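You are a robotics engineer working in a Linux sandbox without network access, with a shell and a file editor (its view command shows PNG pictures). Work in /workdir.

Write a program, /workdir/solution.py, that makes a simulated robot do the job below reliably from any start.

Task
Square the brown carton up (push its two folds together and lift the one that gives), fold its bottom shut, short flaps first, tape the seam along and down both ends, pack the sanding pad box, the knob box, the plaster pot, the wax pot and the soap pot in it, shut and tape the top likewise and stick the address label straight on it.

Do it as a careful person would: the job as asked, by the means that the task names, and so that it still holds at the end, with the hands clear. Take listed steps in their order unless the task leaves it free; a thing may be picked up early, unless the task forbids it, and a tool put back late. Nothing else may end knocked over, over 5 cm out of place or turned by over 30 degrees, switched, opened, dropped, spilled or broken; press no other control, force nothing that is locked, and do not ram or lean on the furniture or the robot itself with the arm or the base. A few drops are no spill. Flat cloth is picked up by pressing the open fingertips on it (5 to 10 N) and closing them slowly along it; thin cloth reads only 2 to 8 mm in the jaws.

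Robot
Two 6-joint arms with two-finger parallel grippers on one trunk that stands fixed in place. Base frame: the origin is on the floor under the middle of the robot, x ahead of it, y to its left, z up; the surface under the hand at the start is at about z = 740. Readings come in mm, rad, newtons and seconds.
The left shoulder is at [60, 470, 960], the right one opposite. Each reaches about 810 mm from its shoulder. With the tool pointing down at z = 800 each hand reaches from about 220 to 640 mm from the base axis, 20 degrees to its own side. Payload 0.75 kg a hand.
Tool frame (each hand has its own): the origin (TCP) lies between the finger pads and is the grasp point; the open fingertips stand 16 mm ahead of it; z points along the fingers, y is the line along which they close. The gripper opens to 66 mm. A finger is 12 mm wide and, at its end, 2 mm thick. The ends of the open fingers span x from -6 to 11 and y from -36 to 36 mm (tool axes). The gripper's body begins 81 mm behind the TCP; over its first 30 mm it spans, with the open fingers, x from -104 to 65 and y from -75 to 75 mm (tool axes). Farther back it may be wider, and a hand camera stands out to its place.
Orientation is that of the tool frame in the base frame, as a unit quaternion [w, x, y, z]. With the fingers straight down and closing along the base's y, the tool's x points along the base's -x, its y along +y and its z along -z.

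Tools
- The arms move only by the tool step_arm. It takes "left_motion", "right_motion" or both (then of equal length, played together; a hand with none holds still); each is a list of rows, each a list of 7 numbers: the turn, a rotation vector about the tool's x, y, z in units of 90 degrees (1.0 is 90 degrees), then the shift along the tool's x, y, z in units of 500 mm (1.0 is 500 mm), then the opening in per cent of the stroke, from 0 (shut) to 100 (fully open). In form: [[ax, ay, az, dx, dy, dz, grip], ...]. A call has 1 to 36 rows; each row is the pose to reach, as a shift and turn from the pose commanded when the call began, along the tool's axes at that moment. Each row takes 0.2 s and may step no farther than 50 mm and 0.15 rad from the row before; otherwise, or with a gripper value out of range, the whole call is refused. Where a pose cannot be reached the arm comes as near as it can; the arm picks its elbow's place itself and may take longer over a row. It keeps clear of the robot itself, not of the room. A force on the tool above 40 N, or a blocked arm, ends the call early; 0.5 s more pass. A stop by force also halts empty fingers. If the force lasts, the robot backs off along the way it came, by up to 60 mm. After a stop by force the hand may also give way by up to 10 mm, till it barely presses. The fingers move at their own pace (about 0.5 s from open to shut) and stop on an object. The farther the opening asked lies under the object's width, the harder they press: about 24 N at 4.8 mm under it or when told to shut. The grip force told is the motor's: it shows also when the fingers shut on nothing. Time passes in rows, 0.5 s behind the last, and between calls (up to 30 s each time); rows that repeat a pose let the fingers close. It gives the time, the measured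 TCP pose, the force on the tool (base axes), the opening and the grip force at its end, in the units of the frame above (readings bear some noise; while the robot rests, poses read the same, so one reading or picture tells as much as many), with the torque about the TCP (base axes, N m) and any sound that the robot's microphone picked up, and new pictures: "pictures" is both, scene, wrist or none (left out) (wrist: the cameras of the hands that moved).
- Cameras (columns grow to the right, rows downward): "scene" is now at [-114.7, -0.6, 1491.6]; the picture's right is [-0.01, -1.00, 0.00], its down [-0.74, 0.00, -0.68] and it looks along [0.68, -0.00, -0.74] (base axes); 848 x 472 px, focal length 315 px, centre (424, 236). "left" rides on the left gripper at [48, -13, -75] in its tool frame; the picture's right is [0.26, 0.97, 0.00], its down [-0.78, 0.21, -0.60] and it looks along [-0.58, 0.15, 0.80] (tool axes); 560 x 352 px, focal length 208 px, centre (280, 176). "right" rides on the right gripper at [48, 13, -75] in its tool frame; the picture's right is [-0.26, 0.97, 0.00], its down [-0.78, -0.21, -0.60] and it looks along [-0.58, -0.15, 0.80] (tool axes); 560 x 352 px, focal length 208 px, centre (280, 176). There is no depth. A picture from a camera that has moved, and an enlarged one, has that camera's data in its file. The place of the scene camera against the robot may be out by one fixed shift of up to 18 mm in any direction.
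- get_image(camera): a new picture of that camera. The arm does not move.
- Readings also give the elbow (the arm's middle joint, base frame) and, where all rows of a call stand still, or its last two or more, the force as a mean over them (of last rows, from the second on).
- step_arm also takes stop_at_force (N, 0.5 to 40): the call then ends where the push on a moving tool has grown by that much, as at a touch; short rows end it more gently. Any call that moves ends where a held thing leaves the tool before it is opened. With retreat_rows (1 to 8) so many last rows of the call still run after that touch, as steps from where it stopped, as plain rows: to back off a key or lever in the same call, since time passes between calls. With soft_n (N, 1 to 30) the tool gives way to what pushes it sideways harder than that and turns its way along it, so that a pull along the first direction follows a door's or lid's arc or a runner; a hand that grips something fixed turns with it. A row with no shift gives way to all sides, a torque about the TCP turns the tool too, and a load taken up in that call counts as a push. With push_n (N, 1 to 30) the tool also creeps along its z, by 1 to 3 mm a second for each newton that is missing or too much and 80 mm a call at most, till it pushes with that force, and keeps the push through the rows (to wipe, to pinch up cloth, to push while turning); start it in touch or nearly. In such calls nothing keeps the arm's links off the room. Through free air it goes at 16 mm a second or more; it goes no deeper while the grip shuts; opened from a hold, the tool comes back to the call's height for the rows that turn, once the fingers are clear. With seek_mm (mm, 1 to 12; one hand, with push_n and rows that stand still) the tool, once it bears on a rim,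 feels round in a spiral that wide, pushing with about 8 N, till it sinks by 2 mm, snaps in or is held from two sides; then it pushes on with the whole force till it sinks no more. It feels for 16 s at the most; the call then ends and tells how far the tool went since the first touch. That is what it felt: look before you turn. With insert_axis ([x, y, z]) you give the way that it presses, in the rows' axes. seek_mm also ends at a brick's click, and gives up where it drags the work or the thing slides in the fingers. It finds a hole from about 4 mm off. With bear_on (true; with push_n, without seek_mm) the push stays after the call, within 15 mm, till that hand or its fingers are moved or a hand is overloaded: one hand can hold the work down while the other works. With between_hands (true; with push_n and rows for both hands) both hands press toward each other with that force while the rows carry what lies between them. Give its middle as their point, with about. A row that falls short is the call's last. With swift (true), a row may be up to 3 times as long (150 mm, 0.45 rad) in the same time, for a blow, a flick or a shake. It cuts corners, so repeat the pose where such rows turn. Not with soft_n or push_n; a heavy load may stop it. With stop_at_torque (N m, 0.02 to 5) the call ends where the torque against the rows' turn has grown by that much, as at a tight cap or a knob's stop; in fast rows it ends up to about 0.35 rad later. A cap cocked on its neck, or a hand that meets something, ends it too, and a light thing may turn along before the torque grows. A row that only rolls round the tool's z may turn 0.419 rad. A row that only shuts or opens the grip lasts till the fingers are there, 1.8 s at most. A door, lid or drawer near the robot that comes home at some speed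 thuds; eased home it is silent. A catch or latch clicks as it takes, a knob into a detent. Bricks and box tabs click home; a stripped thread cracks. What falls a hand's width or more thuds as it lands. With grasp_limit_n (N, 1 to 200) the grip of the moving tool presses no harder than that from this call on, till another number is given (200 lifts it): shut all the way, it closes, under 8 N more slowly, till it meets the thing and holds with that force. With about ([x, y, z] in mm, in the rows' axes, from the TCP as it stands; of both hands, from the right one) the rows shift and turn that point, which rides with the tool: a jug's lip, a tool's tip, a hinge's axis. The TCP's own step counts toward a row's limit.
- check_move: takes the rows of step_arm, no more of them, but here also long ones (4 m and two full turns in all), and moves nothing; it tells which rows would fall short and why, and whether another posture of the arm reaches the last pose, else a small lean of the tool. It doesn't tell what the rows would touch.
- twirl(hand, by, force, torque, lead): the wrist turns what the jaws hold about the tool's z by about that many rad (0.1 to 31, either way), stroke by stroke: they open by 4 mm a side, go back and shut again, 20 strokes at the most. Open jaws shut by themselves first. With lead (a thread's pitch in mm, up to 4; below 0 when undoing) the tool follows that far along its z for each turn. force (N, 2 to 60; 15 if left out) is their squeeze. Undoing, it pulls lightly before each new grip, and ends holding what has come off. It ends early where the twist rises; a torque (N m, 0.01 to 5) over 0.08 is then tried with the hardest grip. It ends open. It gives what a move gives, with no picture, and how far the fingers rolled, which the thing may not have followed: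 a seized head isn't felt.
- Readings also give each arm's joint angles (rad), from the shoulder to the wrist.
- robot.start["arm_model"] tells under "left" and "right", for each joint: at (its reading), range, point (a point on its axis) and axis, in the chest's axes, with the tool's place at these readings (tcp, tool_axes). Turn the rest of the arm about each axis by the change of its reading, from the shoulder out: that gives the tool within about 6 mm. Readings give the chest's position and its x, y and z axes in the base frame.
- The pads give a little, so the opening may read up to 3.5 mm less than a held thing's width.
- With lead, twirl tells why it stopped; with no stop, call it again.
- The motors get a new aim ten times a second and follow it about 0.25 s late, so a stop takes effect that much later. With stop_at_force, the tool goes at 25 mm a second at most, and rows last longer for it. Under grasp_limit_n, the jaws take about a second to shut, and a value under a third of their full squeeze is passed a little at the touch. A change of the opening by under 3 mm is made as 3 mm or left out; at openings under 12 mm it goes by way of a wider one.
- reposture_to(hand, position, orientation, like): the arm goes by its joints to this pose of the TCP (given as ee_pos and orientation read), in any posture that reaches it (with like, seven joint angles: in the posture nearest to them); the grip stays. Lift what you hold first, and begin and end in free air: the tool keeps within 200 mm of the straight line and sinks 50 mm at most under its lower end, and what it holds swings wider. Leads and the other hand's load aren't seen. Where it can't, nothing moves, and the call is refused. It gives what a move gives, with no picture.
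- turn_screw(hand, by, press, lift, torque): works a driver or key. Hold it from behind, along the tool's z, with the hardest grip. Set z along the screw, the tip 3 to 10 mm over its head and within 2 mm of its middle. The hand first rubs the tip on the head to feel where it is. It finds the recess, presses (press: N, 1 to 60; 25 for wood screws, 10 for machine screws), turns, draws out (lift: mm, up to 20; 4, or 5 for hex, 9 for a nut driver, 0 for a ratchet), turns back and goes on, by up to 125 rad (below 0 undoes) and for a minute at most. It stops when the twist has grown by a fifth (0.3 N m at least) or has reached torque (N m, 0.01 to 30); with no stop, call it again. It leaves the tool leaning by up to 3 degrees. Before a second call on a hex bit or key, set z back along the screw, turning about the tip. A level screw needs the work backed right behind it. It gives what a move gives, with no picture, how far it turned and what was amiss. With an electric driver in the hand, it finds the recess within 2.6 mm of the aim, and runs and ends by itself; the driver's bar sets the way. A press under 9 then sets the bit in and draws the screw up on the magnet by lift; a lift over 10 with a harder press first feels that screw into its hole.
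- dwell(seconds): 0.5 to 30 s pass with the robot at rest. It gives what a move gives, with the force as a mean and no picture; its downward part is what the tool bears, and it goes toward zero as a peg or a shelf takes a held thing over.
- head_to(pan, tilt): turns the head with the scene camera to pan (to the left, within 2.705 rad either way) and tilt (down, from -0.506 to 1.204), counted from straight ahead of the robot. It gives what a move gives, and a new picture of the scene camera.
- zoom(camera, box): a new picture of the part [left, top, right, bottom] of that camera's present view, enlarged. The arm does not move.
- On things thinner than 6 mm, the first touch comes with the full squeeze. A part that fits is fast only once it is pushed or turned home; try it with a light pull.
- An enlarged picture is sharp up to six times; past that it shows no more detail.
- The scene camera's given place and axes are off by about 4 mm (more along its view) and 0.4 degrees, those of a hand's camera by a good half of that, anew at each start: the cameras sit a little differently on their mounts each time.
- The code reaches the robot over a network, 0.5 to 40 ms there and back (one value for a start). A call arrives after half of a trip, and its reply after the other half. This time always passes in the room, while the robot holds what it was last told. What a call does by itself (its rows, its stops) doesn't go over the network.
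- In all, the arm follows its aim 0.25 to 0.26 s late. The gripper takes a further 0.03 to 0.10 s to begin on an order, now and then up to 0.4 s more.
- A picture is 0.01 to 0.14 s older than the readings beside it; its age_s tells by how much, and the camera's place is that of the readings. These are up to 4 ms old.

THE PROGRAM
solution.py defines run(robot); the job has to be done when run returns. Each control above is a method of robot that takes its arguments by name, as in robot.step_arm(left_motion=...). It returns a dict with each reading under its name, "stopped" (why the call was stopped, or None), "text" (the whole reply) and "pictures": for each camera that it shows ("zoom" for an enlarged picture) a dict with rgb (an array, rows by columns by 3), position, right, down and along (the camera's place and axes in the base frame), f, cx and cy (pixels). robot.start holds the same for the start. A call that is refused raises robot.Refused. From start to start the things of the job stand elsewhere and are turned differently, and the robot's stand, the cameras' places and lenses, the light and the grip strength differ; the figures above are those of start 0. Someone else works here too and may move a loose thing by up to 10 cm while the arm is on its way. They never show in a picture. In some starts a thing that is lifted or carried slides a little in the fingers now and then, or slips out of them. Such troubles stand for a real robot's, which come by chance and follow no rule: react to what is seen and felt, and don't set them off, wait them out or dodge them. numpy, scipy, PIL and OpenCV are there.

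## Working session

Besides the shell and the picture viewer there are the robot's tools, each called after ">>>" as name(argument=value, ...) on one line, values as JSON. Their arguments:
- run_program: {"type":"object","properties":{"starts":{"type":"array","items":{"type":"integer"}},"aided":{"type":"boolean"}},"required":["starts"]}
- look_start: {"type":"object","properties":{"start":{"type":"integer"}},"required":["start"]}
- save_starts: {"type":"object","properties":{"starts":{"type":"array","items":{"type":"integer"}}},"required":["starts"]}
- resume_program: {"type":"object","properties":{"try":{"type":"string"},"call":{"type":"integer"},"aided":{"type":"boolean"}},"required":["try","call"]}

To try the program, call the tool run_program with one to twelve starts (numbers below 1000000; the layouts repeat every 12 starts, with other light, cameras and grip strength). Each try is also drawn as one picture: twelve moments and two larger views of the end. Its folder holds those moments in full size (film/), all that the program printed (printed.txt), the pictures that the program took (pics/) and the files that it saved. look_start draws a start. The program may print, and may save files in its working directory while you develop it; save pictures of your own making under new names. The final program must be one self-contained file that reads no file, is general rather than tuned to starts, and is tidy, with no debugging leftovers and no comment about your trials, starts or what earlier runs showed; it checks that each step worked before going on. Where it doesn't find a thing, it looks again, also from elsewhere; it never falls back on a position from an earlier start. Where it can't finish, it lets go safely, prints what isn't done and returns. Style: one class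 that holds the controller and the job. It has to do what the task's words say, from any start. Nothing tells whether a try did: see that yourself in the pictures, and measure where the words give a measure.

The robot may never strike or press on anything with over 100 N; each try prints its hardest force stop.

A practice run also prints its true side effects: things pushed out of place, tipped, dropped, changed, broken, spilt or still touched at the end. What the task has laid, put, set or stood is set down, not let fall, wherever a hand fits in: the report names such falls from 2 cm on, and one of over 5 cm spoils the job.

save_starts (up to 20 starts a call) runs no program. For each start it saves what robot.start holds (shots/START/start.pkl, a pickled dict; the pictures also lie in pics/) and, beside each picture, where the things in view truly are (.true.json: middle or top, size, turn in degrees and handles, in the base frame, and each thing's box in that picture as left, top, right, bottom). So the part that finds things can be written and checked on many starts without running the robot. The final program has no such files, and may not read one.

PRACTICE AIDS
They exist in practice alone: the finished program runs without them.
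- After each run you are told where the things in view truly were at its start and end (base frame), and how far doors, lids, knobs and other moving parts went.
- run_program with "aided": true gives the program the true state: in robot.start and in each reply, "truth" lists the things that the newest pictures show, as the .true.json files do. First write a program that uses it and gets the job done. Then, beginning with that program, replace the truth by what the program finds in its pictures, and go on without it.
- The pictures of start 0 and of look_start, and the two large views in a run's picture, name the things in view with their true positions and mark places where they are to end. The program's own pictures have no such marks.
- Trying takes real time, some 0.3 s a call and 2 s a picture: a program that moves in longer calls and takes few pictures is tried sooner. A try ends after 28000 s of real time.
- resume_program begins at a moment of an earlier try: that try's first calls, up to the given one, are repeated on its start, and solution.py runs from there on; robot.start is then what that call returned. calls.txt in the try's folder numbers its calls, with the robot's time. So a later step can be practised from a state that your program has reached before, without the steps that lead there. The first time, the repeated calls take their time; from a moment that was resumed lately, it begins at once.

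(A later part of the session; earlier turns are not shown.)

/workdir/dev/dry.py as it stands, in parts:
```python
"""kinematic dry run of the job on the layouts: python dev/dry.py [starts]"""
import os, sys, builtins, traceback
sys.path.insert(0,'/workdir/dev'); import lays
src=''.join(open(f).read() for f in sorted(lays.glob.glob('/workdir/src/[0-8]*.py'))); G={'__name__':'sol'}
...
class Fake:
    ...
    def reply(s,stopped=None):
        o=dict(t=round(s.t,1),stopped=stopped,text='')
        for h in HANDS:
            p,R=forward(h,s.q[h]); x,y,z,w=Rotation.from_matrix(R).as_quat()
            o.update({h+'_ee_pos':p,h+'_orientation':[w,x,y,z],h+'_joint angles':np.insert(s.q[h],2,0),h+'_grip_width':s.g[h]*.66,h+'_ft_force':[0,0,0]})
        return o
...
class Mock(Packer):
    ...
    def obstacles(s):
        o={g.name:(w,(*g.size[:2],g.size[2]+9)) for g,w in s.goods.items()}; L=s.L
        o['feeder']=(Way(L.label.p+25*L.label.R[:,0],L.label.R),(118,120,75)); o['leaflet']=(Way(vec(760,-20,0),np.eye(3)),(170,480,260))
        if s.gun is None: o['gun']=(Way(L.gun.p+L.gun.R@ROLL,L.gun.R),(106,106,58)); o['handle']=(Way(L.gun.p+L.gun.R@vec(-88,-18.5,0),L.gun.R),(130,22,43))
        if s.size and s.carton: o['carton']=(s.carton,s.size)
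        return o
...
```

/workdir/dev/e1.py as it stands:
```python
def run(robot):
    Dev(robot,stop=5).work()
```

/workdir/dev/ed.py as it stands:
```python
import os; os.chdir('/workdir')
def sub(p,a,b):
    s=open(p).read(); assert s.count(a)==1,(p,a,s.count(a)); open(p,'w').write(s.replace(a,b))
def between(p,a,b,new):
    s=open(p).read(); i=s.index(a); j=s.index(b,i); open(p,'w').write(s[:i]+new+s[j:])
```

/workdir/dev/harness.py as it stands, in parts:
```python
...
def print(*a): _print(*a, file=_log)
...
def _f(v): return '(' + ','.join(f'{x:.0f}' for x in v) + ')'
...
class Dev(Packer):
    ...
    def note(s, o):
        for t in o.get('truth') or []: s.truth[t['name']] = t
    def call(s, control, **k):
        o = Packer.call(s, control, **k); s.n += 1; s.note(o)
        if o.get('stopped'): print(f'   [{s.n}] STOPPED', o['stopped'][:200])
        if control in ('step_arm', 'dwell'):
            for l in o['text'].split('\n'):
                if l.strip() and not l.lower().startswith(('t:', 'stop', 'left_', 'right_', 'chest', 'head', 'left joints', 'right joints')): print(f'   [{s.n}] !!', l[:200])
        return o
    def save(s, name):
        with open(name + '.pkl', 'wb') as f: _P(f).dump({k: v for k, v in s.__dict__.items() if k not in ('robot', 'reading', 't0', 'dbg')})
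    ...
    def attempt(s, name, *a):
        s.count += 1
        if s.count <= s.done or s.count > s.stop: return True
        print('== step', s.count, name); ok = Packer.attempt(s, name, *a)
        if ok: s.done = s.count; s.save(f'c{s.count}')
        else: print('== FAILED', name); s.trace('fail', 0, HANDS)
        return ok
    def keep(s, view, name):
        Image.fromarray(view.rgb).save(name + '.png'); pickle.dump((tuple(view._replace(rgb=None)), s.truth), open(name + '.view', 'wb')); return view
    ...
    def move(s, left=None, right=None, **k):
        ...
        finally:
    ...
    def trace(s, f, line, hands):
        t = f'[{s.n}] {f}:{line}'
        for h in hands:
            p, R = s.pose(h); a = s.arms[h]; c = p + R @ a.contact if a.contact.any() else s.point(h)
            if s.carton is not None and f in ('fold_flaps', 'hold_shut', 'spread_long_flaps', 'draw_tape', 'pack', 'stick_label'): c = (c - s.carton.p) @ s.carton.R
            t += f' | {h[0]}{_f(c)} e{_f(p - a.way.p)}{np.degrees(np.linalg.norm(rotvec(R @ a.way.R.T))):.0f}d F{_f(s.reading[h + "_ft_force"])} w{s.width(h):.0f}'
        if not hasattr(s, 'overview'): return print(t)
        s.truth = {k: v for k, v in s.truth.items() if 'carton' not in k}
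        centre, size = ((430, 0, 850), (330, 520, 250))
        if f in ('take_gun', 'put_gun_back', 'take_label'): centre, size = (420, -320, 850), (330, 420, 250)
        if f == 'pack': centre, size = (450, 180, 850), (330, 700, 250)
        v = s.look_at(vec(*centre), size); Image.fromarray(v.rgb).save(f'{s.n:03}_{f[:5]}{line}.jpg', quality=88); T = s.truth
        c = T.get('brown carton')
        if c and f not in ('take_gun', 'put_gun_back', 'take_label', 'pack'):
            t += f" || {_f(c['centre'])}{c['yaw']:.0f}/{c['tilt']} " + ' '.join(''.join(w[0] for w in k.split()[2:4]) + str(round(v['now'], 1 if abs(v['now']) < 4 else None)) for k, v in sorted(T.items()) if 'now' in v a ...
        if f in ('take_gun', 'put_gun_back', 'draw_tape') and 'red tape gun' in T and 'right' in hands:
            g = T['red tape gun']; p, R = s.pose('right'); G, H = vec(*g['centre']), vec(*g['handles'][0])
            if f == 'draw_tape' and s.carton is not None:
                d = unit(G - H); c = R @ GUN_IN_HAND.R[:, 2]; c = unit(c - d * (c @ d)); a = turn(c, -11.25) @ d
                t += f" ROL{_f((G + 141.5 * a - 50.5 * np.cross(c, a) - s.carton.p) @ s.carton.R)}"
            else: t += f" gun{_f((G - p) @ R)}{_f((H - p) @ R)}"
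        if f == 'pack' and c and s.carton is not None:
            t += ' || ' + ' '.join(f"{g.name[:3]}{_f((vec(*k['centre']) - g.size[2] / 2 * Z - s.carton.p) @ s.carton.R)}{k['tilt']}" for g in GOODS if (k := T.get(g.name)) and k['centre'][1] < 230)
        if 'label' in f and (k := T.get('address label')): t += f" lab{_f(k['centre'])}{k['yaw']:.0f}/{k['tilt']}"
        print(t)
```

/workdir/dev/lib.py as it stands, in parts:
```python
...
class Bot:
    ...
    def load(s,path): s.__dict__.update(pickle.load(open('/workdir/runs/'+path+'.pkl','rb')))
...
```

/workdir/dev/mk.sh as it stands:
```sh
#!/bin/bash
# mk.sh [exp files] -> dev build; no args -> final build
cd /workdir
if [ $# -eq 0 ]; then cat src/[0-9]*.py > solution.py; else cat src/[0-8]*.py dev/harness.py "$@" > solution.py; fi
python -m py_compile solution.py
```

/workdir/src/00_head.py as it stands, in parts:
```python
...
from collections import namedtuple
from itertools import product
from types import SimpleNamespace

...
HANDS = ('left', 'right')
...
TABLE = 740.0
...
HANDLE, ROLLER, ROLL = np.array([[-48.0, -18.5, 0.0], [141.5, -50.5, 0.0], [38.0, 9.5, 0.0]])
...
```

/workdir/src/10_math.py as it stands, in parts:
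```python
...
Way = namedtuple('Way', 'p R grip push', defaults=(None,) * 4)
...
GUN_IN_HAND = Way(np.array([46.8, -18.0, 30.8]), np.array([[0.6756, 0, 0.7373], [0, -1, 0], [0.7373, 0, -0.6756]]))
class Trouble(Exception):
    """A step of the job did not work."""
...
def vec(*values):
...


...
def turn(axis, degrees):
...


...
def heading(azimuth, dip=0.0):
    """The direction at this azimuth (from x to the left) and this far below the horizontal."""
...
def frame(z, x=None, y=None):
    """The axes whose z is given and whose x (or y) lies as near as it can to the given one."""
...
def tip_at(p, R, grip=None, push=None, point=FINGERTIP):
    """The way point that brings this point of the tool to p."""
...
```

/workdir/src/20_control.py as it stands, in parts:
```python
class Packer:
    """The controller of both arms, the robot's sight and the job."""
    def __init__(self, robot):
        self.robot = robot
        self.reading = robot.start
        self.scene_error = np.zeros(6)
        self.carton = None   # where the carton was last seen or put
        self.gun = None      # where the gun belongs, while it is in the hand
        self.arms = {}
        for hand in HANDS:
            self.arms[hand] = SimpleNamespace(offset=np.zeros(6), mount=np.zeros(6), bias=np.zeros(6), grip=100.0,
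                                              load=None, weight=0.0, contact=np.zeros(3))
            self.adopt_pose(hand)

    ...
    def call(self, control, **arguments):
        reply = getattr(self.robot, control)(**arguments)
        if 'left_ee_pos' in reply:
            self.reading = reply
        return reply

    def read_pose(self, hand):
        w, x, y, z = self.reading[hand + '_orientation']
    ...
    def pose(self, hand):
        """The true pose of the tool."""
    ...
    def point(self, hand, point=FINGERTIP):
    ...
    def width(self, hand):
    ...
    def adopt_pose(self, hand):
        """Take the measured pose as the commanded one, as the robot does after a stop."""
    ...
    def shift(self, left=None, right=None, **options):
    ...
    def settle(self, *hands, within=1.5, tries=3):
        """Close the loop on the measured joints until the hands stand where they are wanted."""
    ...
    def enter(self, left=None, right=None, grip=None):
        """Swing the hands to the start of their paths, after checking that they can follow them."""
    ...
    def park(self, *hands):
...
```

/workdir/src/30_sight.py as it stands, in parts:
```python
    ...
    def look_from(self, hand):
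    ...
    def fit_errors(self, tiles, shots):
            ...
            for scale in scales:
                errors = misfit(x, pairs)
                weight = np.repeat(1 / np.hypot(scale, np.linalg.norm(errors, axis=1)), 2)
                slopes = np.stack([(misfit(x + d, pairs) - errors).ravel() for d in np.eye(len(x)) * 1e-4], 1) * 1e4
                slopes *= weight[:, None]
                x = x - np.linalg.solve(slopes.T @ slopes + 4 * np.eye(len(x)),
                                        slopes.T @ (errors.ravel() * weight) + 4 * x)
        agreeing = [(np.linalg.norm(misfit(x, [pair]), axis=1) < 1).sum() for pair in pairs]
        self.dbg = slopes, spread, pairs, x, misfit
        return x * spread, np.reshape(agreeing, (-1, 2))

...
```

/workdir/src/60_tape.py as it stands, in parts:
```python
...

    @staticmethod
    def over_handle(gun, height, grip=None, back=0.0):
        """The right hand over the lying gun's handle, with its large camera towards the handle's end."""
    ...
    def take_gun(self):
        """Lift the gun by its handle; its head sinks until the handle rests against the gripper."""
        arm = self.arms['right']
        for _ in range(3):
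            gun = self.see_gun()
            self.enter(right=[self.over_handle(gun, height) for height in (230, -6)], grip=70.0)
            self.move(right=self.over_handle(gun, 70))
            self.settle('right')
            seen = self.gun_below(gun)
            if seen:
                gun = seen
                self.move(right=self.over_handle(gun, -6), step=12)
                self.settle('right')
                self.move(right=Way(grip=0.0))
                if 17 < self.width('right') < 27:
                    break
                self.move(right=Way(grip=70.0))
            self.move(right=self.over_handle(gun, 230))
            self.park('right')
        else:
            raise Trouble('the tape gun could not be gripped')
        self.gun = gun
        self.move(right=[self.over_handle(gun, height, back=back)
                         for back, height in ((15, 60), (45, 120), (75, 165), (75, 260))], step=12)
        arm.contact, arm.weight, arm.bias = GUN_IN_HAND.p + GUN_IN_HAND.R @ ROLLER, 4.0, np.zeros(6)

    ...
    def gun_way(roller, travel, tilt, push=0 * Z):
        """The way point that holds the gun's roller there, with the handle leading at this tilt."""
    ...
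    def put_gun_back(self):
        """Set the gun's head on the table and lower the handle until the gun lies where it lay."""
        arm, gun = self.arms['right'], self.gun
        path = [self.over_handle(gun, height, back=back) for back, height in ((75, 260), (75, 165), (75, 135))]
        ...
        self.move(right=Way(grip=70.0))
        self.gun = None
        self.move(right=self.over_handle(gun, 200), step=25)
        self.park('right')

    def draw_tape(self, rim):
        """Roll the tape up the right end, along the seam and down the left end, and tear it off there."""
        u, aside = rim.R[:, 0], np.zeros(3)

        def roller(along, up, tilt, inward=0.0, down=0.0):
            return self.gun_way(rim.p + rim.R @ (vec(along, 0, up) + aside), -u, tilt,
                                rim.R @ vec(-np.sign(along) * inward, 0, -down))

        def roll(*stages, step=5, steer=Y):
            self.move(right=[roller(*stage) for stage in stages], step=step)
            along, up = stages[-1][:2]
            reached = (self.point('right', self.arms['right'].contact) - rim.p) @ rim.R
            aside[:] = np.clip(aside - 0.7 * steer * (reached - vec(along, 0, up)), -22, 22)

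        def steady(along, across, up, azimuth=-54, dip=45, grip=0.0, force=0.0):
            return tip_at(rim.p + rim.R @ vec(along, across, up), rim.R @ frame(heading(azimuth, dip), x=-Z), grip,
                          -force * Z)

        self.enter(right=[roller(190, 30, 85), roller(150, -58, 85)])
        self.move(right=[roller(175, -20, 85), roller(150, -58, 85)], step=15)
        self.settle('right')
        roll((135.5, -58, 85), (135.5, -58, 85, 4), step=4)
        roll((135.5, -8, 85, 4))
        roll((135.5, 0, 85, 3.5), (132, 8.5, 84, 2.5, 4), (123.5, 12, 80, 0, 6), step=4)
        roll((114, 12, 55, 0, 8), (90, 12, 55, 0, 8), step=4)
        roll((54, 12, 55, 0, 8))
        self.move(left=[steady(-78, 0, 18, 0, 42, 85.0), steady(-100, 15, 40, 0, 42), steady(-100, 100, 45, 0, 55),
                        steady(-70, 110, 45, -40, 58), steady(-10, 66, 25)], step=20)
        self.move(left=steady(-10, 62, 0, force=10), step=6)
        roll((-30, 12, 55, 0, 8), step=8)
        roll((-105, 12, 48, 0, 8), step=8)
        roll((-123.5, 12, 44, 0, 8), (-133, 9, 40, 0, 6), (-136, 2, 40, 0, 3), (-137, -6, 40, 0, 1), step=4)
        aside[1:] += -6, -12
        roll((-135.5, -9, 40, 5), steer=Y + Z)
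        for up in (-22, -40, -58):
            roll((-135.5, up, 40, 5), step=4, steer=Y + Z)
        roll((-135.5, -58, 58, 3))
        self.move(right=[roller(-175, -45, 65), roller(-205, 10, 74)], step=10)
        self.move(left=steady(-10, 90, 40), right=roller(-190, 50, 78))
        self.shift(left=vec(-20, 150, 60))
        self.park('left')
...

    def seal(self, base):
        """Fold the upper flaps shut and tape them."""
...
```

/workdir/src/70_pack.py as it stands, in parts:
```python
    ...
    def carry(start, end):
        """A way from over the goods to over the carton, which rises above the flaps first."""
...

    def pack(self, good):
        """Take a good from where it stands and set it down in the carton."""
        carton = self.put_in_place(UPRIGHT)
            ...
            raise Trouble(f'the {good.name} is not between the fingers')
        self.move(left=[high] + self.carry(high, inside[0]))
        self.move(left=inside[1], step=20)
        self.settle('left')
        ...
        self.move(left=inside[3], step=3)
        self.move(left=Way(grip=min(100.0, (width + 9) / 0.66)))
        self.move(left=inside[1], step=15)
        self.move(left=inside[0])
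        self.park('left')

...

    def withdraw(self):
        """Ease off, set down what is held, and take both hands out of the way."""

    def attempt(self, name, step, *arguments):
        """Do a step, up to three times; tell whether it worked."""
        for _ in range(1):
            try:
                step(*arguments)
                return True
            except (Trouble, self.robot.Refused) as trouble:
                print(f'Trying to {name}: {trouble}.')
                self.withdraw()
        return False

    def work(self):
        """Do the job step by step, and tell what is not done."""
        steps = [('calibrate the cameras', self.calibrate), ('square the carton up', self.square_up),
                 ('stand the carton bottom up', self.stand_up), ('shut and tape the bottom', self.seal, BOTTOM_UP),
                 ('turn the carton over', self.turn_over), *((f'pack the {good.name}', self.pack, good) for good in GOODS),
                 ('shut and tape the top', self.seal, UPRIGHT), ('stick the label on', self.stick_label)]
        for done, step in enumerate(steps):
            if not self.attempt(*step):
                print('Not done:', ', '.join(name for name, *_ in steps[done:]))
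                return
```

```bash
cd /workdir && cat > /tmp/p1.py <<'EOF'
import sys; sys.path.insert(0,'/workdir/dev')
from ed import *
sub('src/20_control.py', """            self.reading = reply
        return reply
""", """            self.reading = reply
            self.rips += len(re.findall(r'\\brip\\b', reply['text']))
        return reply
""")
sub('src/10_math.py', """        self.gun = None      # where the gun belongs, while it is in the hand
""", """        self.gun = None      # where the gun belongs
        self.rips = 0        # how often the tape has been heard to come off its roll
""")
sub('src/30_sight.py', "        self.dbg = slopes, spread, pairs, x, misfit\n", "")
between('src/60_tape.py', "        self.gun = gun\n", "    @staticmethod\n    def gun_way", '''        self.gun, arm.load = gun, self.put_gun_back
        path = [self.over_handle(gun, height, back=back) for back, height in ((15, 60), (45, 120), (75, 165), (75, 260))]
        self.move(right=path, step=12)
        self.move(right=Way(R=turn(gun.R[:, 1], -32) @ path[-1].R))
        arm.contact, arm.weight, arm.bias = GUN_IN_HAND.p + GUN_IN_HAND.R @ ROLLER, 4.0, np.zeros(6)

''')
sub('src/60_tape.py', "        self.gun = None\n", "        arm.load = None\n")
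between('src/60_tape.py', "    def draw_tape", "    def seal", '''    def draw_tape(self, rim):
        """Roll the tape up the right end, along the seam and down the left end, and tear it off there."""
        u, lane, aside = rim.R[:, 0], np.zeros(3), np.zeros(3)

        def roller(along, up, tilt, inward=0.0, down=0.0):
            return self.gun_way(rim.p + rim.R @ (vec(along, 0, up) + lane + aside), -u, tilt,
                                rim.R @ vec(-np.sign(along) * inward, 0, -down))

        def roll(*stages, step=5, steer=Y):
            self.move(right=[roller(*stage) for stage in stages], step=step)
            along, up = stages[-1][:2]
            reached = (self.point('right', self.arms['right'].contact) - rim.p) @ rim.R
            aside[:] = np.clip(aside - 0.7 * steer * (reached - vec(along, 0, up) - lane), -22, 22)

        def steady(along, across, up, azimuth=-54, dip=45, grip=0.0, force=0.0):
            return tip_at(rim.p + rim.R @ vec(along, across, up), rim.R @ frame(heading(azimuth, dip), x=-Z), grip,
                          -force * Z)

        self.enter(right=[roller(190, 30, 85), roller(150, -49, 85)])
        for lane[1], force in ((0, 4), (10, 5), (-10, 5), (20, 5)):
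            self.move(right=[roller(175, -20, 85), roller(150, -49, 85)], step=15)
            self.settle('right')
            self.rips = 0
            roll((135.5, -49, 85), (135.5, -49, 85, force), step=4)
            roll((135.5, -8, 85, force))
            if self.rips >= 2:
                break
            aside[:] = 0
        else:
            raise Trouble('the tape does not take hold')
        roll((135.5, 0, 85, 3.5), (132, 8.5, 84, 2.5, 4), (123.5, 12, 80, 0, 6), step=4)
        roll((114, 12, 55, 0, 8), (90, 12, 55, 0, 8), step=4)
        roll((54, 12, 55, 0, 8))
        self.move(left=[steady(-78, 0, 18, 0, 42, 85.0), steady(-100, 15, 40, 0, 42), steady(-100, 100, 45, 0, 55),
                        steady(-70, 110, 45, -40, 58), steady(-10, 66, 25)], step=20)
        self.move(left=steady(-10, 62, 0, force=10), step=6)
        roll((-30, 12, 55, 0, 8), step=8)
        roll((-105, 12, 48, 0, 8), step=8)
        roll((-123.5, 12, 44, 0, 8), (-133, 9, 40, 0, 6), (-136, 2, 40, 0, 3), (-137, -6, 40, 0, 1), step=4)
        aside[1:] += -6, -12
        self.rips = 0
        for up in (-9, -20, -27, -34, -41, -48, -55):
            roll((-135.5, up, 40, 5), step=4, steer=Y + Z)
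            if self.rips >= 2:
                break
        roll((-135.5, up, 58, 3))
        self.move(right=[roller(-175, up + 8, 65), roller(-210, 20, 74)], step=10)
        self.move(left=steady(-10, 90, 40), right=roller(-195, 55, 78))
        self.shift(left=vec(-20, 150, 60))
        self.park('left')
        self.move(right=roller(150, 60, 85))

''')
sub('src/70_pack.py', """        self.move(left=[high] + self.carry(high, inside[0]))
""", """        self.arms['left'].load = lambda: self.set_back([high, grasp, before, above])
        self.move(left=[high] + self.carry(high, inside[0]))
""")
sub('src/70_pack.py', """        self.move(left=Way(grip=min(100.0, (width + 9) / 0.66)))
""", """        self.move(left=Way(grip=min(100.0, (width + 9) / 0.66)))
        self.arms['left'].load = None
""")
sub('src/70_pack.py', """    def pack(self, good):
""", '''    def set_back(self, path):
        """Stand the good in the left hand where it was taken from."""
        self.enter(left=path)
        self.move(left=Way(path[1].p + 10 * Z, path[1].R), step=15)
        self.settle('left')
        self.move(left=path[1], step=3)
        self.move(left=Way(grip=100.0))
        self.arms['left'].load = None
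        self.move(left=path[2:])

    def pack(self, good):
''')
between('src/70_pack.py', "    def withdraw", "    def work", '''    def withdraw(self):
        """Ease off, set down what is held, and take both hands out of the way."""
        for hand, arm in self.arms.items():
            self.adopt_pose(hand)
            if self.width(hand) < 10:
                arm.load, arm.weight = None, 0.0
        with suppress(Trouble, self.robot.Refused):
            self.move(**{hand: Way(grip=arm.grip if arm.load else max(arm.grip, 50.0)) for hand, arm in self.arms.items()})
        for hand, arm in self.arms.items():
            p, R = self.pose(hand)
            back = p - 25 * R[:, 2] + 10 * Z
            with suppress(Trouble, self.robot.Refused):
                self.move(**{hand: [Way(back), Way(vec(*back[:2], max(back[2], TABLE + 290)))]}, step=15)
        for hand, arm in self.arms.items():
            with suppress(Trouble, self.robot.Refused):
                if arm.load:
                    arm.load()
                arm.contact = np.zeros(3)
                self.park(hand)

    def attempt(self, name, step, *arguments):
        """Do a step, up to three times; tell whether it worked."""
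        for _ in range(3):
            try:
                step(*arguments)
                return True
            except (Trouble, self.robot.Refused) as trouble:
                print(f'Trying to {name}: {trouble}.')
                self.withdraw()
        return False

''')
sub('src/00_head.py', "from itertools import product\n", "from contextlib import suppress\nfrom itertools import product\n")
# dev
sub('dev/dry.py', "o=dict(t=round(s.t,1),stopped=stopped,text='')", "o=dict(t=round(s.t,1),stopped=stopped,text='heard: rip')")
sub('dev/dry.py', "if s.gun is None: o['gun']", "if not s.arms['right'].load: o['gun']")
sub('dev/harness.py', """        for t in o.get('truth') or []: s.truth[t['name']] = t
""", """        for t in o.get('truth') or []:
            s.truth[t['name']] = t; n = t['name']
            if 'centre' in t and ('carton' not in n or n == 'brown carton'):
                old = s.__dict__.setdefault('was', {}).get(n); s.was[n] = t
                step = s.__dict__.get('stepname', '')
                mine = n in step or (n == 'brown carton' and step[:3] in ('squ', 'sta', 'tur')) or ('gun' in n and 'tape' in step) or ('label' in n and 'label' in step)
                if old and not mine and (np.linalg.norm(vec(*t['centre']) - old['centre']) > (12 if 'carton' in n else 5) or abs(t.get('tilt', 0) - old.get('tilt', 0)) > 8):
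                    print(f'   [{s.n}] MOVED', n, _f(old['centre']), old.get('yaw'), '->', _f(t['centre']), t.get('yaw'), t.get('tilt'))
""")
sub('dev/harness.py', "print('== step', s.count, name); ok", "print('== step', s.count, name); s.stepname = name; ok")
sub('dev/harness.py', """            if f == 'draw_tape' and s.carton is not None:
""", """            if f == 'take_gun' and line > 21: s.keep(s.look_from('right'), f'{s.n:03}_gunw')
            if f == 'draw_tape' and s.carton is not None:
""")
sub('dev/harness.py', "    def keep(s, view, name):", """    def withdraw(s):
        s.trace('withdraw', 0, HANDS); Packer.withdraw(s); s.trace('withdraw', 1, HANDS)
    def keep(s, view, name):""")
sub('dev/harness.py', "f in ('fold_flaps', 'hold_shut',", "f in ('withdraw', 'fold_flaps', 'hold_shut',")
EOF
python /tmp/p1.py && echo 'def run(robot):
    Dev(robot).work()' > dev/e1.py && dev/mk.sh dev/e1.py && python dev/dry.py 0 3 7 2>&1 | tail -30
```

```text
Traceback (most recent call last):
  File "/tmp/p1.py", line 9, in <module>
    sub('src/10_math.py', """        self.gun = None      # where the gun belongs, while it is in the hand
    ~~~^^^^^^^^^^^^^^^^^^^^^^^^^^^^^^^^^^^^^^^^^^^^^^^^^^^^^^^^^^^^^^^^^^^^^^^^^^^^^^^^^^^^^^^^^^^^^^^^^^^
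    """, """        self.gun = None      # where the gun belongs
    ^^^^^^^^^^^^^^^^^^^^^^^^^^^^^^^^^^^^^^^^^^^^^^^^^^^^^^^^^^^^
            self.rips = 0        # how often the tape has been heard to come off its roll
            ^^^^^^^^^^^^^^^^^^^^^^^^^^^^^^^^^^^^^^^^^^^^^^^^^^^^^^^^^^^^^^^^^^^^^^^^^^^^^
    """)
    ^^^^
  File "/workdir/dev/ed.py", line 3, in sub
    s=open(p).read(); assert s.count(a)==1,(p,a,s.count(a)); open(p,'w').write(s.replace(a,b))
                             ^^^^^^^^^^^^^
AssertionError: ('src/10_math.py', '        self.gun = None      # where the gun belongs, while it is in the hand\n', 0)
```

```bash
cd /workdir && python - <<'EOF'
s=open('/tmp/p1.py').read()
i=s.index("sub('src/20_control.py'"); j=s.index("sub('src/10_math.py'")
s=s[:i]+s[j:].replace("src/10_math.py","src/20_control.py")
open('/tmp/p1.py','w').write(s)
EOF
python /tmp/p1.py && echo 'def run(robot):
    Dev(robot).work()' > dev/e1.py && dev/mk.sh dev/e1.py && python dev/dry.py 0 3 7 2>&1 | tail -30
```

```text
0    goal [420.  96.] -87 t 673 calls 249
3    goal [436. 116.] -90 t 667 calls 249
7    goal [420.  68.] -93 t 673 calls 249
tom up stand_up:869 left deck 0:16 7:16
tom up stand_up:870 left deck 0:16 7:16
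tom up stand_up:871 left deck 0:21 7:19
tom up stand_up:874 left deck 0:20 3:20 7:20
tom up stand_up:874 right deck 0:20 3:20 7:20
tom up stand_up:875 left deck 0:20 3:20 7:20
tom up stand_up:875 right deck 0:20 3:20 7:20
bottom draw_tape:1122 HANDS 0:13 3:13 7:13
ad box pack:1207 left soap pot 0:-0 3:-1 7:-1
he top draw_tape:1107 right leaflet swing 0:10 3:14
he top draw_tape:1122 HANDS 0:13 3:13 7:13
bel on stick_label:1267 right deck 0:22 3:22 7:22
bel on stick_label:1269 right deck 0:11 3:11 7:11
bel on stick_label:1275 right deck 0:22 3:22 7:22
bel on stick_label:1276 right deck 0:13 3:13 7:13
bel on stick_label:1277 right deck 0:14 3:14 7:14
tom up stand_up:869 right deck 7:9
tom up stand_up:870 right deck 7:9
tom up stand_up:871 right deck 7:12
n over turn_over:931 left soap pot 7:6
ad box pack:1207 left limit5 7:0.03
ad box pack:1209 left limit5 7:0.03
ad box pack:1213 left jump 7:-0.67
ad box pack:1213 left limit5 7:0.03
```

>>> run_program(starts=[12,13,14,15,16,17,18,19,20,21,22,23], aided=true)

```text
start 12: the program ran to its end; ended at 300 s after 210 calls; force stops 0; side effects: none; picture: runs/067_start12/film.png
truly, at the start (base frame, mm): brown carton middle [427.0, 73.0, 742.0], turned -74.0 degrees; sanding pad box middle [494.0, 369.0, 766.0], turned 124.0 degrees; brown carton inside top [384.0, 61.0, 828.0], turned -74.0 degrees; knob box middle [591.0, 381.0, 769.0], turned 124.0 degrees; plaster pot middle [442.0, 284.0, 780.0], turned 124.0 degrees; wax pot middle [543.0, 453.0, 769.0], turned 124.0 degrees; soap pot middle [394.0, 357.0, 783.0], turned 124.0 degrees; address label middle [449.0, -447.0, 815.0], turned -85.0 degrees; brown carton back bottom flap middle [383.0, -116.0, 752.0], turned to 0.0 degrees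 (shut 90.0, open 0.0); brown carton front bottom flap middle [337.0, 47.0, 742.0], turned to 0.0 degrees (shut 90.0, open 0.0); brown carton left bottom flap middle [331.0, 82.0, 749.0], turned to 0.0 degrees (shut 90.0, open 0.0); brown carton back wall middle [473.0, -91.0, 752.0], turned to 178.0 degrees (shut 90.0, open 0.0); brown carton left wall middle [418.0, 106.0, 749.0], turned to 2.0 degrees (shut 90.0, open 0.0); brown carton back top flap middle [564.0, -66.0, 752.0], turned to 0.0 degrees (shut 90.0, open 0.0); brown carton front top flap middle [518.0, 98.0, 742.0], turned to 0.0 degrees (shut 90.0, open 0.0); brown carton left top flap middle [504.0, 131.0, 749.0], turned to 0.0 degrees (shut 90.0, open 0.0)
truly, at the end (base frame, mm): brown carton middle [300.0, 56.0, 876.0], turned -73.0 degrees; sanding pad box middle [494.0, 369.0, 766.0], turned 124.0 degrees; brown carton inside top [383.0, 81.0, 921.0], turned -73.0 degrees; knob box middle [591.0, 382.0, 769.0], turned 124.0 degrees; plaster pot middle [442.0, 284.0, 780.0], turned 124.0 degrees; wax pot middle [543.0, 453.0, 769.0], turned 124.0 degrees; soap pot middle [394.0, 357.0, 783.0], turned 124.0 degrees; address label middle [449.0, -447.0, 815.0], turned -85.0 degrees; label feeder middle [475.0, -445.0, 777.0], turned -85.0 degrees; brown carton left wall middle [349.0, 197.0, 876.0], turned to 89.2 degrees (shut 90.0, open 0.0); goods board middle [494.0, 369.0, 744.0], turned 124.0 degrees; brown carton left bottom flap middle [361.0, 155.0, 926.0], turned to 86.6 degrees (shut 90.0, open 0.0); brown carton left top flap middle [349.0, 196.0, 787.0], turned to 1.4 degrees (shut 90.0, open 0.0)
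truly, parts that move: brown carton back bottom flap turns from 90 (shut) to 0 (open) degrees: 0 at the start, -6.6 to 39.6 on the way, 14.6 at the end; brown carton front bottom flap turns from 90 (shut) to 0 (open) degrees: 0 at the start, -7.7 to 66.3 on the way, 32.4 at the end; brown carton left bottom flap turns from 90 (shut) to 0 (open) degrees: 0 at the start, -1.3 to 108.6 on the way, 86.6 at the end; brown carton back wall turns from 90 (shut) to 0 (open) degrees: 178 at the start, 45 to 178 on the way, 90.8 at the end; brown carton left wall turns from 90 (shut) to 0 (open) degrees: 2 at the start, 2 to 135 on the way, 89.2 at the end; brown carton back top flap turns from 90 (shut) to 0 (open) degrees: 0 at the start, -1.3 to 0.2 on the way, -0.9 at the end; brown carton front top flap turns from 90 (shut) to 0 (open) degrees: 0 at the start, -0.7 to 1.3 on the way, 1.3 at the end; brown carton left top flap turns from 90 (shut) to 0 (open) degrees: 0 at the start, -0.1 to 1.4 on the way, 1.4 at the end

start 13: the program ran to its end; ended at 295 s after 209 calls; force stops 0; side effects: none; picture: runs/067_start13/film.png
truly, at the start (base frame, mm): brown carton middle [484.0, 84.0, 742.0], turned -88.0 degrees; sanding pad box middle [564.0, 388.0, 766.0], turned 111.0 degrees; brown carton inside top [440.0, 82.0, 828.0], turned -88.0 degrees; knob box middle [662.0, 378.0, 769.0], turned 111.0 degrees; plaster pot middle [495.0, 316.0, 780.0], turned 111.0 degrees; wax pot middle [632.0, 458.0, 769.0], turned 111.0 degrees; soap pot middle [464.0, 398.0, 783.0], turned 111.0 degrees; address label middle [457.0, -440.0, 815.0], turned -95.0 degrees; brown carton back bottom flap middle [397.0, -89.0, 752.0], turned to 0.0 degrees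 (shut 90.0, open 0.0); brown carton front bottom flap middle [391.0, 80.0, 742.0], turned to 0.0 degrees (shut 90.0, open 0.0); brown carton left bottom flap middle [393.0, 116.0, 749.0], turned to 0.0 degrees (shut 90.0, open 0.0); brown carton back wall middle [491.0, -86.0, 752.0], turned to 178.0 degrees (shut 90.0, open 0.0); brown carton left wall middle [483.0, 119.0, 749.0], turned to 2.0 degrees (shut 90.0, open 0.0); brown carton back top flap middle [585.0, -82.0, 752.0], turned to 0.0 degrees (shut 90.0, open 0.0); goods board middle [564.0, 388.0, 744.0], turned 111.0 degrees; brown carton front top flap middle [578.0, 88.0, 742.0], turned to 0.0 degrees (shut 90.0, open 0.0)
truly, at the end (base frame, mm): brown carton middle [336.0, 129.0, 876.0], turned -64.0 degrees; sanding pad box middle [564.0, 388.0, 766.0], turned 111.0 degrees; knob box middle [662.0, 378.0, 769.0], turned 111.0 degrees; plaster pot middle [495.0, 316.0, 780.0], turned 111.0 degrees; wax pot middle [632.0, 458.0, 769.0], turned 111.0 degrees; soap pot middle [464.0, 398.0, 783.0], turned 111.0 degrees; address label middle [457.0, -440.0, 815.0], turned -95.0 degrees; brown carton left wall middle [361.0, 275.0, 876.0], turned to 88.9 degrees (shut 90.0, open 0.0); brown carton left bottom flap middle [379.0, 236.0, 925.0], turned to 87.1 degrees (shut 90.0, open 0.0); label feeder middle [483.0, -442.0, 777.0], turned -95.0 degrees; brown carton left top flap middle [361.0, 275.0, 787.0], turned to -0.1 degrees (shut 90.0, open 0.0)
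truly, parts that move: brown carton back bottom flap turns from 90 (shut) to 0 (open) degrees: 0 at the start, -7.5 to 33 on the way, 11.8 at the end; brown carton front bottom flap turns from 90 (shut) to 0 (open) degrees: 0 at the start, -8.7 to 65.2 on the way, 33.1 at the end; brown carton left bottom flap turns from 90 (shut) to 0 (open) degrees: 0 at the start, -0.7 to 107.9 on the way, 87.1 at the end; brown carton back wall turns from 90 (shut) to 0 (open) degrees: 178 at the start, 45 to 178 on the way, 91.1 at the end; brown carton left wall turns from 90 (shut) to 0 (open) degrees: 2 at the start, 2 to 135 on the way, 88.9 at the end; brown carton back top flap turns from 90 (shut) to 0 (open) degrees: 0 at the start, -1.5 to 0.3 on the way, -1.3 at the end; brown carton front top flap turns from 90 (shut) to 0 (open) degrees: 0 at the start, -1 to 1.2 on the way, 1 at the end; brown carton left top flap turns from 90 (shut) to 0 (open) degrees: 0 at the start, -0.1 to 0 on the way, -0.1 at the end

start 14: the program ran to its end; ended at 311 s after 225 calls; force stops 0; side effects: none; picture: runs/067_start14/film.png
truly, at the start (base frame, mm): brown carton middle [419.0, 116.0, 742.0], turned -86.0 degrees; sanding pad box middle [608.0, 377.0, 766.0], turned 176.0 degrees; brown carton inside top [374.0, 112.0, 828.0], turned -86.0 degrees; knob box middle [659.0, 462.0, 769.0], turned 176.0 degrees; plaster pot middle [644.0, 285.0, 780.0], turned 176.0 degrees; wax pot middle [573.0, 468.0, 769.0], turned 176.0 degrees; soap pot middle [557.0, 291.0, 783.0], turned 176.0 degrees; address label middle [473.0, -455.0, 815.0], turned -82.0 degrees; brown carton back bottom flap middle [338.0, -61.0, 752.0], turned to 0.0 degrees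 (shut 90.0, open 0.0); brown carton left bottom flap middle [327.0, 144.0, 749.0], turned to 0.0 degrees (shut 90.0, open 0.0); brown carton left wall middle [416.0, 151.0, 749.0], turned to 2.0 degrees (shut 90.0, open 0.0); brown carton front bottom flap middle [325.0, 109.0, 742.0], turned to 0.0 degrees (shut 90.0, open 0.0); brown carton back wall middle [431.0, -54.0, 752.0], turned to 178.0 degrees (shut 90.0, open 0.0); brown carton left top flap middle [506.0, 157.0, 749.0], turned to 0.0 degrees (shut 90.0, open 0.0); goods board middle [608.0, 377.0, 744.0], turned 176.0 degrees; brown carton front top flap middle [512.0, 122.0, 742.0], turned to 0.0 degrees (shut 90.0, open 0.0)
truly, at the end (base frame, mm): brown carton middle [334.0, -5.0, 876.0], turned -65.0 degrees; sanding pad box middle [608.0, 377.0, 766.0], turned 176.0 degrees; brown carton inside top [413.0, 31.0, 921.0], turned -65.0 degrees; knob box middle [659.0, 462.0, 769.0], turned 176.0 degrees; plaster pot middle [644.0, 285.0, 780.0], turned 176.0 degrees; wax pot middle [573.0, 468.0, 769.0], turned 176.0 degrees; soap pot middle [557.0, 291.0, 783.0], turned 176.0 degrees; address label middle [473.0, -455.0, 815.0], turned -82.0 degrees; label feeder middle [498.0, -452.0, 777.0], turned -82.0 degrees; red tape gun middle [422.0, -293.0, 769.0], turned 3.0 degrees
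truly, parts that move: brown carton back bottom flap turns from 90 (shut) to 0 (open) degrees: 0 at the start, -7.4 to 90.3 on the way, 45.6 at the end; brown carton left bottom flap turns from 90 (shut) to 0 (open) degrees: 0 at the start, -0.6 to 107.2 on the way, 86.4 at the end; brown carton left wall turns from 90 (shut) to 0 (open) degrees: 2 at the start, 2 to 135 on the way, 89.4 at the end; brown carton front bottom flap turns from 90 (shut) to 0 (open) degrees: 0 at the start, -9 to 60.5 on the way, 33.6 at the end; brown carton back wall turns from 90 (shut) to 0 (open) degrees: 178 at the start, 45 to 178 on the way, 90.6 at the end; brown carton left top flap turns from 90 (shut) to 0 (open) degrees: 0 at the start, 0 to 0.1 on the way, -0 at the end; brown carton front top flap turns from 90 (shut) to 0 (open) degrees: 0 at the start, -1.7 to 0.9 on the way, 0.9 at the end; brown carton back top flap turns from 90 (shut) to 0 (open) degrees: 0 at the start, -4.1 to 1.9 on the way, 0.3 at the end

start 15: the program ran to its end; ended at 299 s after 210 calls; force stops 0; side effects: none; picture: runs/067_start15/film.png
truly, at the start (base frame, mm): brown carton middle [434.0, 100.0, 742.0], turned -78.0 degrees; sanding pad box middle [501.0, 392.0, 766.0], turned -116.0 degrees; brown carton inside top [390.0, 91.0, 828.0], turned -78.0 degrees; knob box middle [441.0, 470.0, 769.0], turned -116.0 degrees; plaster pot middle [600.0, 391.0, 780.0], turned -116.0 degrees; wax pot middle [403.0, 393.0, 769.0], turned -116.0 degrees; soap pot middle [562.0, 313.0, 783.0], turned -116.0 degrees; address label middle [471.0, -442.0, 815.0], turned -92.0 degrees; brown carton back bottom flap middle [378.0, -86.0, 752.0], turned to 0.0 degrees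 (shut 90.0, open 0.0); brown carton front bottom flap middle [342.0, 80.0, 742.0], turned to 0.0 degrees (shut 90.0, open 0.0); brown carton left bottom flap middle [338.0, 115.0, 749.0], turned to 0.0 degrees (shut 90.0, open 0.0); brown carton back wall middle [470.0, -66.0, 752.0], turned to 178.0 degrees (shut 90.0, open 0.0); brown carton left wall middle [426.0, 134.0, 749.0], turned to 2.0 degrees (shut 90.0, open 0.0); brown carton back top flap middle [561.0, -46.0, 752.0], turned to 0.0 degrees (shut 90.0, open 0.0); brown carton front top flap middle [525.0, 120.0, 742.0], turned to 0.0 degrees (shut 90.0, open 0.0); brown carton left top flap middle [514.0, 153.0, 749.0], turned to 0.0 degrees (shut 90.0, open 0.0)
truly, at the end (base frame, mm): brown carton middle [331.0, 87.0, 876.0], turned -69.0 degrees; sanding pad box middle [501.0, 392.0, 766.0], turned -116.0 degrees; brown carton inside top [411.0, 119.0, 921.0], turned -69.0 degrees; knob box middle [441.0, 470.0, 769.0], turned -116.0 degrees; plaster pot middle [600.0, 391.0, 780.0], turned -116.0 degrees; wax pot middle [403.0, 393.0, 769.0], turned -116.0 degrees; soap pot middle [562.0, 313.0, 783.0], turned -116.0 degrees; address label middle [471.0, -442.0, 815.0], turned -92.0 degrees; brown carton left wall middle [368.0, 231.0, 876.0], turned to 89.3 degrees (shut 90.0, open 0.0); label feeder middle [497.0, -443.0, 777.0], turned -92.0 degrees; brown carton left bottom flap middle [383.0, 191.0, 926.0], turned to 86.5 degrees (shut 90.0, open 0.0); brown carton left top flap middle [368.0, 231.0, 787.0], turned to -0.1 degrees (shut 90.0, open 0.0); goods board middle [501.0, 392.0, 744.0], turned -116.0 degrees
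truly, parts that move: brown carton back bottom flap turns from 90 (shut) to 0 (open) degrees: 0 at the start, -8.7 to 40.6 on the way, 15.7 at the end; brown carton front bottom flap turns from 90 (shut) to 0 (open) degrees: 0 at the start, -9.2 to 62.8 on the way, 32.5 at the end; brown carton left bottom flap turns from 90 (shut) to 0 (open) degrees: 0 at the start, -1.2 to 106.8 on the way, 86.5 at the end; brown carton back wall turns from 90 (shut) to 0 (open) degrees: 178 at the start, 45 to 178 on the way, 90.7 at the end; brown carton left wall turns from 90 (shut) to 0 (open) degrees: 2 at the start, 2 to 135 on the way, 89.3 at the end; brown carton back top flap turns from 90 (shut) to 0 (open) degrees: 0 at the start, -1.9 to 2.6 on the way, -0.4 at the end; brown carton front top flap turns from 90 (shut) to 0 (open) degrees: 0 at the start, -2 to 1.3 on the way, 0.7 at the end; brown carton left top flap turns from 90 (shut) to 0 (open) degrees: 0 at the start, -0.1 to 0 on the way, -0.1 at the end

start 16: the program ran to its end; ended at 313 s after 224 calls; force stops 0; side effects: none; picture: runs/067_start16/film.png
truly, at the start (base frame, mm): brown carton middle [429.0, 63.0, 742.0], turned -96.0 degrees; sanding pad box middle [489.0, 376.0, 766.0], turned -14.0 degrees; brown carton inside top [384.0, 68.0, 828.0], turned -96.0 degrees; knob box middle [425.0, 301.0, 769.0], turned -14.0 degrees; plaster pot middle [469.0, 473.0, 780.0], turned -14.0 degrees; wax pot middle [508.0, 280.0, 769.0], turned -14.0 degrees; soap pot middle [554.0, 452.0, 783.0], turned -14.0 degrees; address label middle [494.0, -502.0, 815.0], turned -94.0 degrees; brown carton back bottom flap middle [316.0, -95.0, 752.0], turned to 0.0 degrees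 (shut 90.0, open 0.0); brown carton back wall middle [410.0, -105.0, 752.0], turned to 178.0 degrees (shut 90.0, open 0.0); brown carton front bottom flap middle [335.0, 74.0, 742.0], turned to 0.0 degrees (shut 90.0, open 0.0); brown carton left bottom flap middle [343.0, 108.0, 749.0], turned to 0.0 degrees (shut 90.0, open 0.0); brown carton left wall middle [432.0, 98.0, 749.0], turned to 2.0 degrees (shut 90.0, open 0.0); brown carton back top flap middle [503.0, -116.0, 752.0], turned to 0.0 degrees (shut 90.0, open 0.0); brown carton front top flap middle [522.0, 53.0, 742.0], turned to 0.0 degrees (shut 90.0, open 0.0); brown carton left top flap middle [522.0, 88.0, 749.0], turned to 0.0 degrees (shut 90.0, open 0.0)
truly, at the end (base frame, mm): brown carton middle [337.0, 72.0, 876.0], turned -68.0 degrees; sanding pad box middle [489.0, 376.0, 766.0], turned -14.0 degrees; brown carton inside top [418.0, 104.0, 921.0], turned -68.0 degrees; knob box middle [425.0, 301.0, 769.0], turned -14.0 degrees; plaster pot middle [469.0, 473.0, 780.0], turned -14.0 degrees; wax pot middle [508.0, 280.0, 769.0], turned -14.0 degrees; soap pot middle [554.0, 452.0, 783.0], turned -14.0 degrees; address label middle [494.0, -502.0, 815.0], turned -94.0 degrees; label feeder middle [520.0, -504.0, 777.0], turned -94.0 degrees; brown carton left wall middle [374.0, 216.0, 876.0], turned to 89.2 degrees (shut 90.0, open 0.0); red tape gun middle [430.0, -326.0, 769.0], turned 0.0 degrees; brown carton left bottom flap middle [389.0, 176.0, 926.0], turned to 86.8 degrees (shut 90.0, open 0.0); goods board middle [489.0, 376.0, 744.0], turned -14.0 degrees; brown carton left top flap middle [374.0, 216.0, 787.0], turned to 0.8 degrees (shut 90.0, open 0.0)
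truly, parts that move: brown carton back bottom flap turns from 90 (shut) to 0 (open) degrees: 0 at the start, -6.6 to 43.6 on the way, 14.3 at the end; brown carton back wall turns from 90 (shut) to 0 (open) degrees: 178 at the start, 45 to 178 on the way, 90.8 at the end; brown carton front bottom flap turns from 90 (shut) to 0 (open) degrees: 0 at the start, -8.1 to 65.7 on the way, 34.1 at the end; brown carton left bottom flap turns from 90 (shut) to 0 (open) degrees: 0 at the start, -0.9 to 106.8 on the way, 86.8 at the end; brown carton left wall turns from 90 (shut) to 0 (open) degrees: 2 at the start, 2 to 135 on the way, 89.2 at the end; brown carton back top flap turns from 90 (shut) to 0 (open) degrees: 0 at the start, -3.4 to 0.9 on the way, -0.3 at the end; brown carton front top flap turns from 90 (shut) to 0 (open) degrees: 0 at the start, 0 to 3.5 on the way, 3.5 at the end; brown carton left top flap turns from 90 (shut) to 0 (open) degrees: 0 at the start, -0.1 to 0.8 on the way, 0.8 at the end

start 17: the program ran to its end; ended at 302 s after 211 calls; force stops 0; side effects: none; picture: runs/067_start17/film.png
truly, at the start (base frame, mm): sanding pad box middle [463.0, 427.0, 766.0], turned 1.0 degrees; brown carton inside top [426.0, 140.0, 828.0], turned -104.0 degrees; knob box middle [420.0, 338.0, 769.0], turned 1.0 degrees; plaster pot middle [419.0, 516.0, 780.0], turned 1.0 degrees; wax pot middle [506.0, 340.0, 769.0], turned 1.0 degrees; soap pot middle [506.0, 518.0, 783.0], turned 1.0 degrees; address label middle [358.0, -443.0, 815.0], turned -93.0 degrees; brown carton back bottom flap middle [337.0, -13.0, 752.0], turned to 0.0 degrees (shut 90.0, open 0.0); brown carton back wall middle [429.0, -36.0, 752.0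], turned to 178.0 degrees (shut 90.0, open 0.0); brown carton back top flap middle [520.0, -58.0, 752.0], turned to 0.0 degrees (shut 90.0, open 0.0); brown carton front bottom flap middle [378.0, 152.0, 742.0], turned to 0.0 degrees (shut 90.0, open 0.0); brown carton left bottom flap middle [391.0, 185.0, 749.0], turned to 0.0 degrees (shut 90.0, open 0.0); brown carton left wall middle [478.0, 163.0, 749.0], turned to 2.0 degrees (shut 90.0, open 0.0); brown carton front top flap middle [561.0, 107.0, 742.0], turned to 0.0 degrees (shut 90.0, open 0.0); brown carton left top flap middle [565.0, 142.0, 749.0], turned to 0.0 degrees (shut 90.0, open 0.0); red tape gun middle [453.0, -270.0, 769.0], turned -4.0 degrees
truly, at the end (base frame, mm): brown carton middle [330.0, 90.0, 876.0], turned -68.0 degrees; sanding pad box middle [463.0, 427.0, 766.0], turned 1.0 degrees; knob box middle [420.0, 338.0, 769.0], turned 1.0 degrees; plaster pot middle [419.0, 516.0, 780.0], turned 1.0 degrees; wax pot middle [506.0, 340.0, 769.0], turned 1.0 degrees; soap pot middle [506.0, 518.0, 783.0], turned 1.0 degrees; address label middle [358.0, -443.0, 815.0], turned -93.0 degrees; label feeder middle [384.0, -445.0, 777.0], turned -93.0 degrees; brown carton left wall middle [366.0, 235.0, 876.0], turned to 89.2 degrees (shut 90.0, open 0.0); goods board middle [463.0, 427.0, 744.0], turned 1.0 degrees; brown carton left bottom flap middle [381.0, 195.0, 926.0], turned to 86.6 degrees (shut 90.0, open 0.0); brown carton left top flap middle [366.0, 235.0, 787.0], turned to -0.1 degrees (shut 90.0, open 0.0)
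truly, parts that move: brown carton back bottom flap turns from 90 (shut) to 0 (open) degrees: 0 at the start, -7.2 to 41.5 on the way, 15.9 at the end; brown carton back wall turns from 90 (shut) to 0 (open) degrees: 178 at the start, 45 to 178 on the way, 90.8 at the end; brown carton back top flap turns from 90 (shut) to 0 (open) degrees: 0 at the start, -1.2 to 0.1 on the way, -1 at the end; brown carton front bottom flap turns from 90 (shut) to 0 (open) degrees: 0 at the start, -7.5 to 64.9 on the way, 32.6 at the end; brown carton left bottom flap turns from 90 (shut) to 0 (open) degrees: 0 at the start, -0.8 to 111.2 on the way, 86.6 at the end; brown carton left wall turns from 90 (shut) to 0 (open) degrees: 2 at the start, 2 to 135 on the way, 89.2 at the end; brown carton front top flap turns from 90 (shut) to 0 (open) degrees: 0 at the start, -2.3 to 0.9 on the way, 0.9 at the end; brown carton left top flap turns from 90 (shut) to 0 (open) degrees: 0 at the start, -0.1 to 0 on the way, -0.1 at the end

start 18: the program ran to its end; ended at 301 s after 213 calls; force stops 0; side effects: none; picture: runs/067_start18/film.png
truly, at the start (base frame, mm): brown carton middle [435.0, 80.0, 742.0], turned -90.0 degrees; sanding pad box middle [567.0, 392.0, 766.0], turned 114.0 degrees; brown carton inside top [390.0, 80.0, 828.0], turned -90.0 degrees; knob box middle [665.0, 388.0, 769.0], turned 114.0 degrees; plaster pot middle [502.0, 317.0, 780.0], turned 114.0 degrees; wax pot middle [630.0, 466.0, 769.0], turned 114.0 degrees; soap pot middle [467.0, 396.0, 783.0], turned 114.0 degrees; address label middle [439.0, -445.0, 815.0], turned -90.0 degrees; brown carton back bottom flap middle [341.0, -90.0, 752.0], turned to 0.0 degrees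 (shut 90.0, open 0.0); brown carton back wall middle [435.0, -90.0, 752.0], turned to 178.0 degrees (shut 90.0, open 0.0); brown carton front bottom flap middle [341.0, 80.0, 742.0], turned to 0.0 degrees (shut 90.0, open 0.0); brown carton left bottom flap middle [345.0, 115.0, 749.0], turned to 0.0 degrees (shut 90.0, open 0.0); brown carton left wall middle [435.0, 115.0, 749.0], turned to 2.0 degrees (shut 90.0, open 0.0); brown carton back top flap middle [529.0, -90.0, 752.0], turned to 0.0 degrees (shut 90.0, open 0.0); brown carton front top flap middle [529.0, 80.0, 742.0], turned to 0.0 degrees (shut 90.0, open 0.0); brown carton left top flap middle [525.0, 115.0, 749.0], turned to 0.0 degrees (shut 90.0, open 0.0)
truly, at the end (base frame, mm): brown carton middle [332.0, 87.0, 876.0], turned -67.0 degrees; sanding pad box middle [567.0, 392.0, 766.0], turned 114.0 degrees; brown carton inside top [412.0, 121.0, 921.0], turned -67.0 degrees; knob box middle [665.0, 388.0, 769.0], turned 114.0 degrees; plaster pot middle [502.0, 317.0, 780.0], turned 114.0 degrees; wax pot middle [630.0, 466.0, 769.0], turned 114.0 degrees; soap pot middle [467.0, 396.0, 783.0], turned 114.0 degrees; address label middle [439.0, -445.0, 815.0], turned -90.0 degrees; label feeder middle [465.0, -445.0, 777.0], turned -90.0 degrees; brown carton left wall middle [365.0, 232.0, 876.0], turned to 89.1 degrees (shut 90.0, open 0.0); brown carton left bottom flap middle [381.0, 192.0, 926.0], turned to 86.7 degrees (shut 90.0, open 0.0); brown carton left top flap middle [365.0, 232.0, 787.0], turned to -0.1 degrees (shut 90.0, open 0.0); red tape gun middle [454.0, -300.0, 769.0], turned 0.0 degrees
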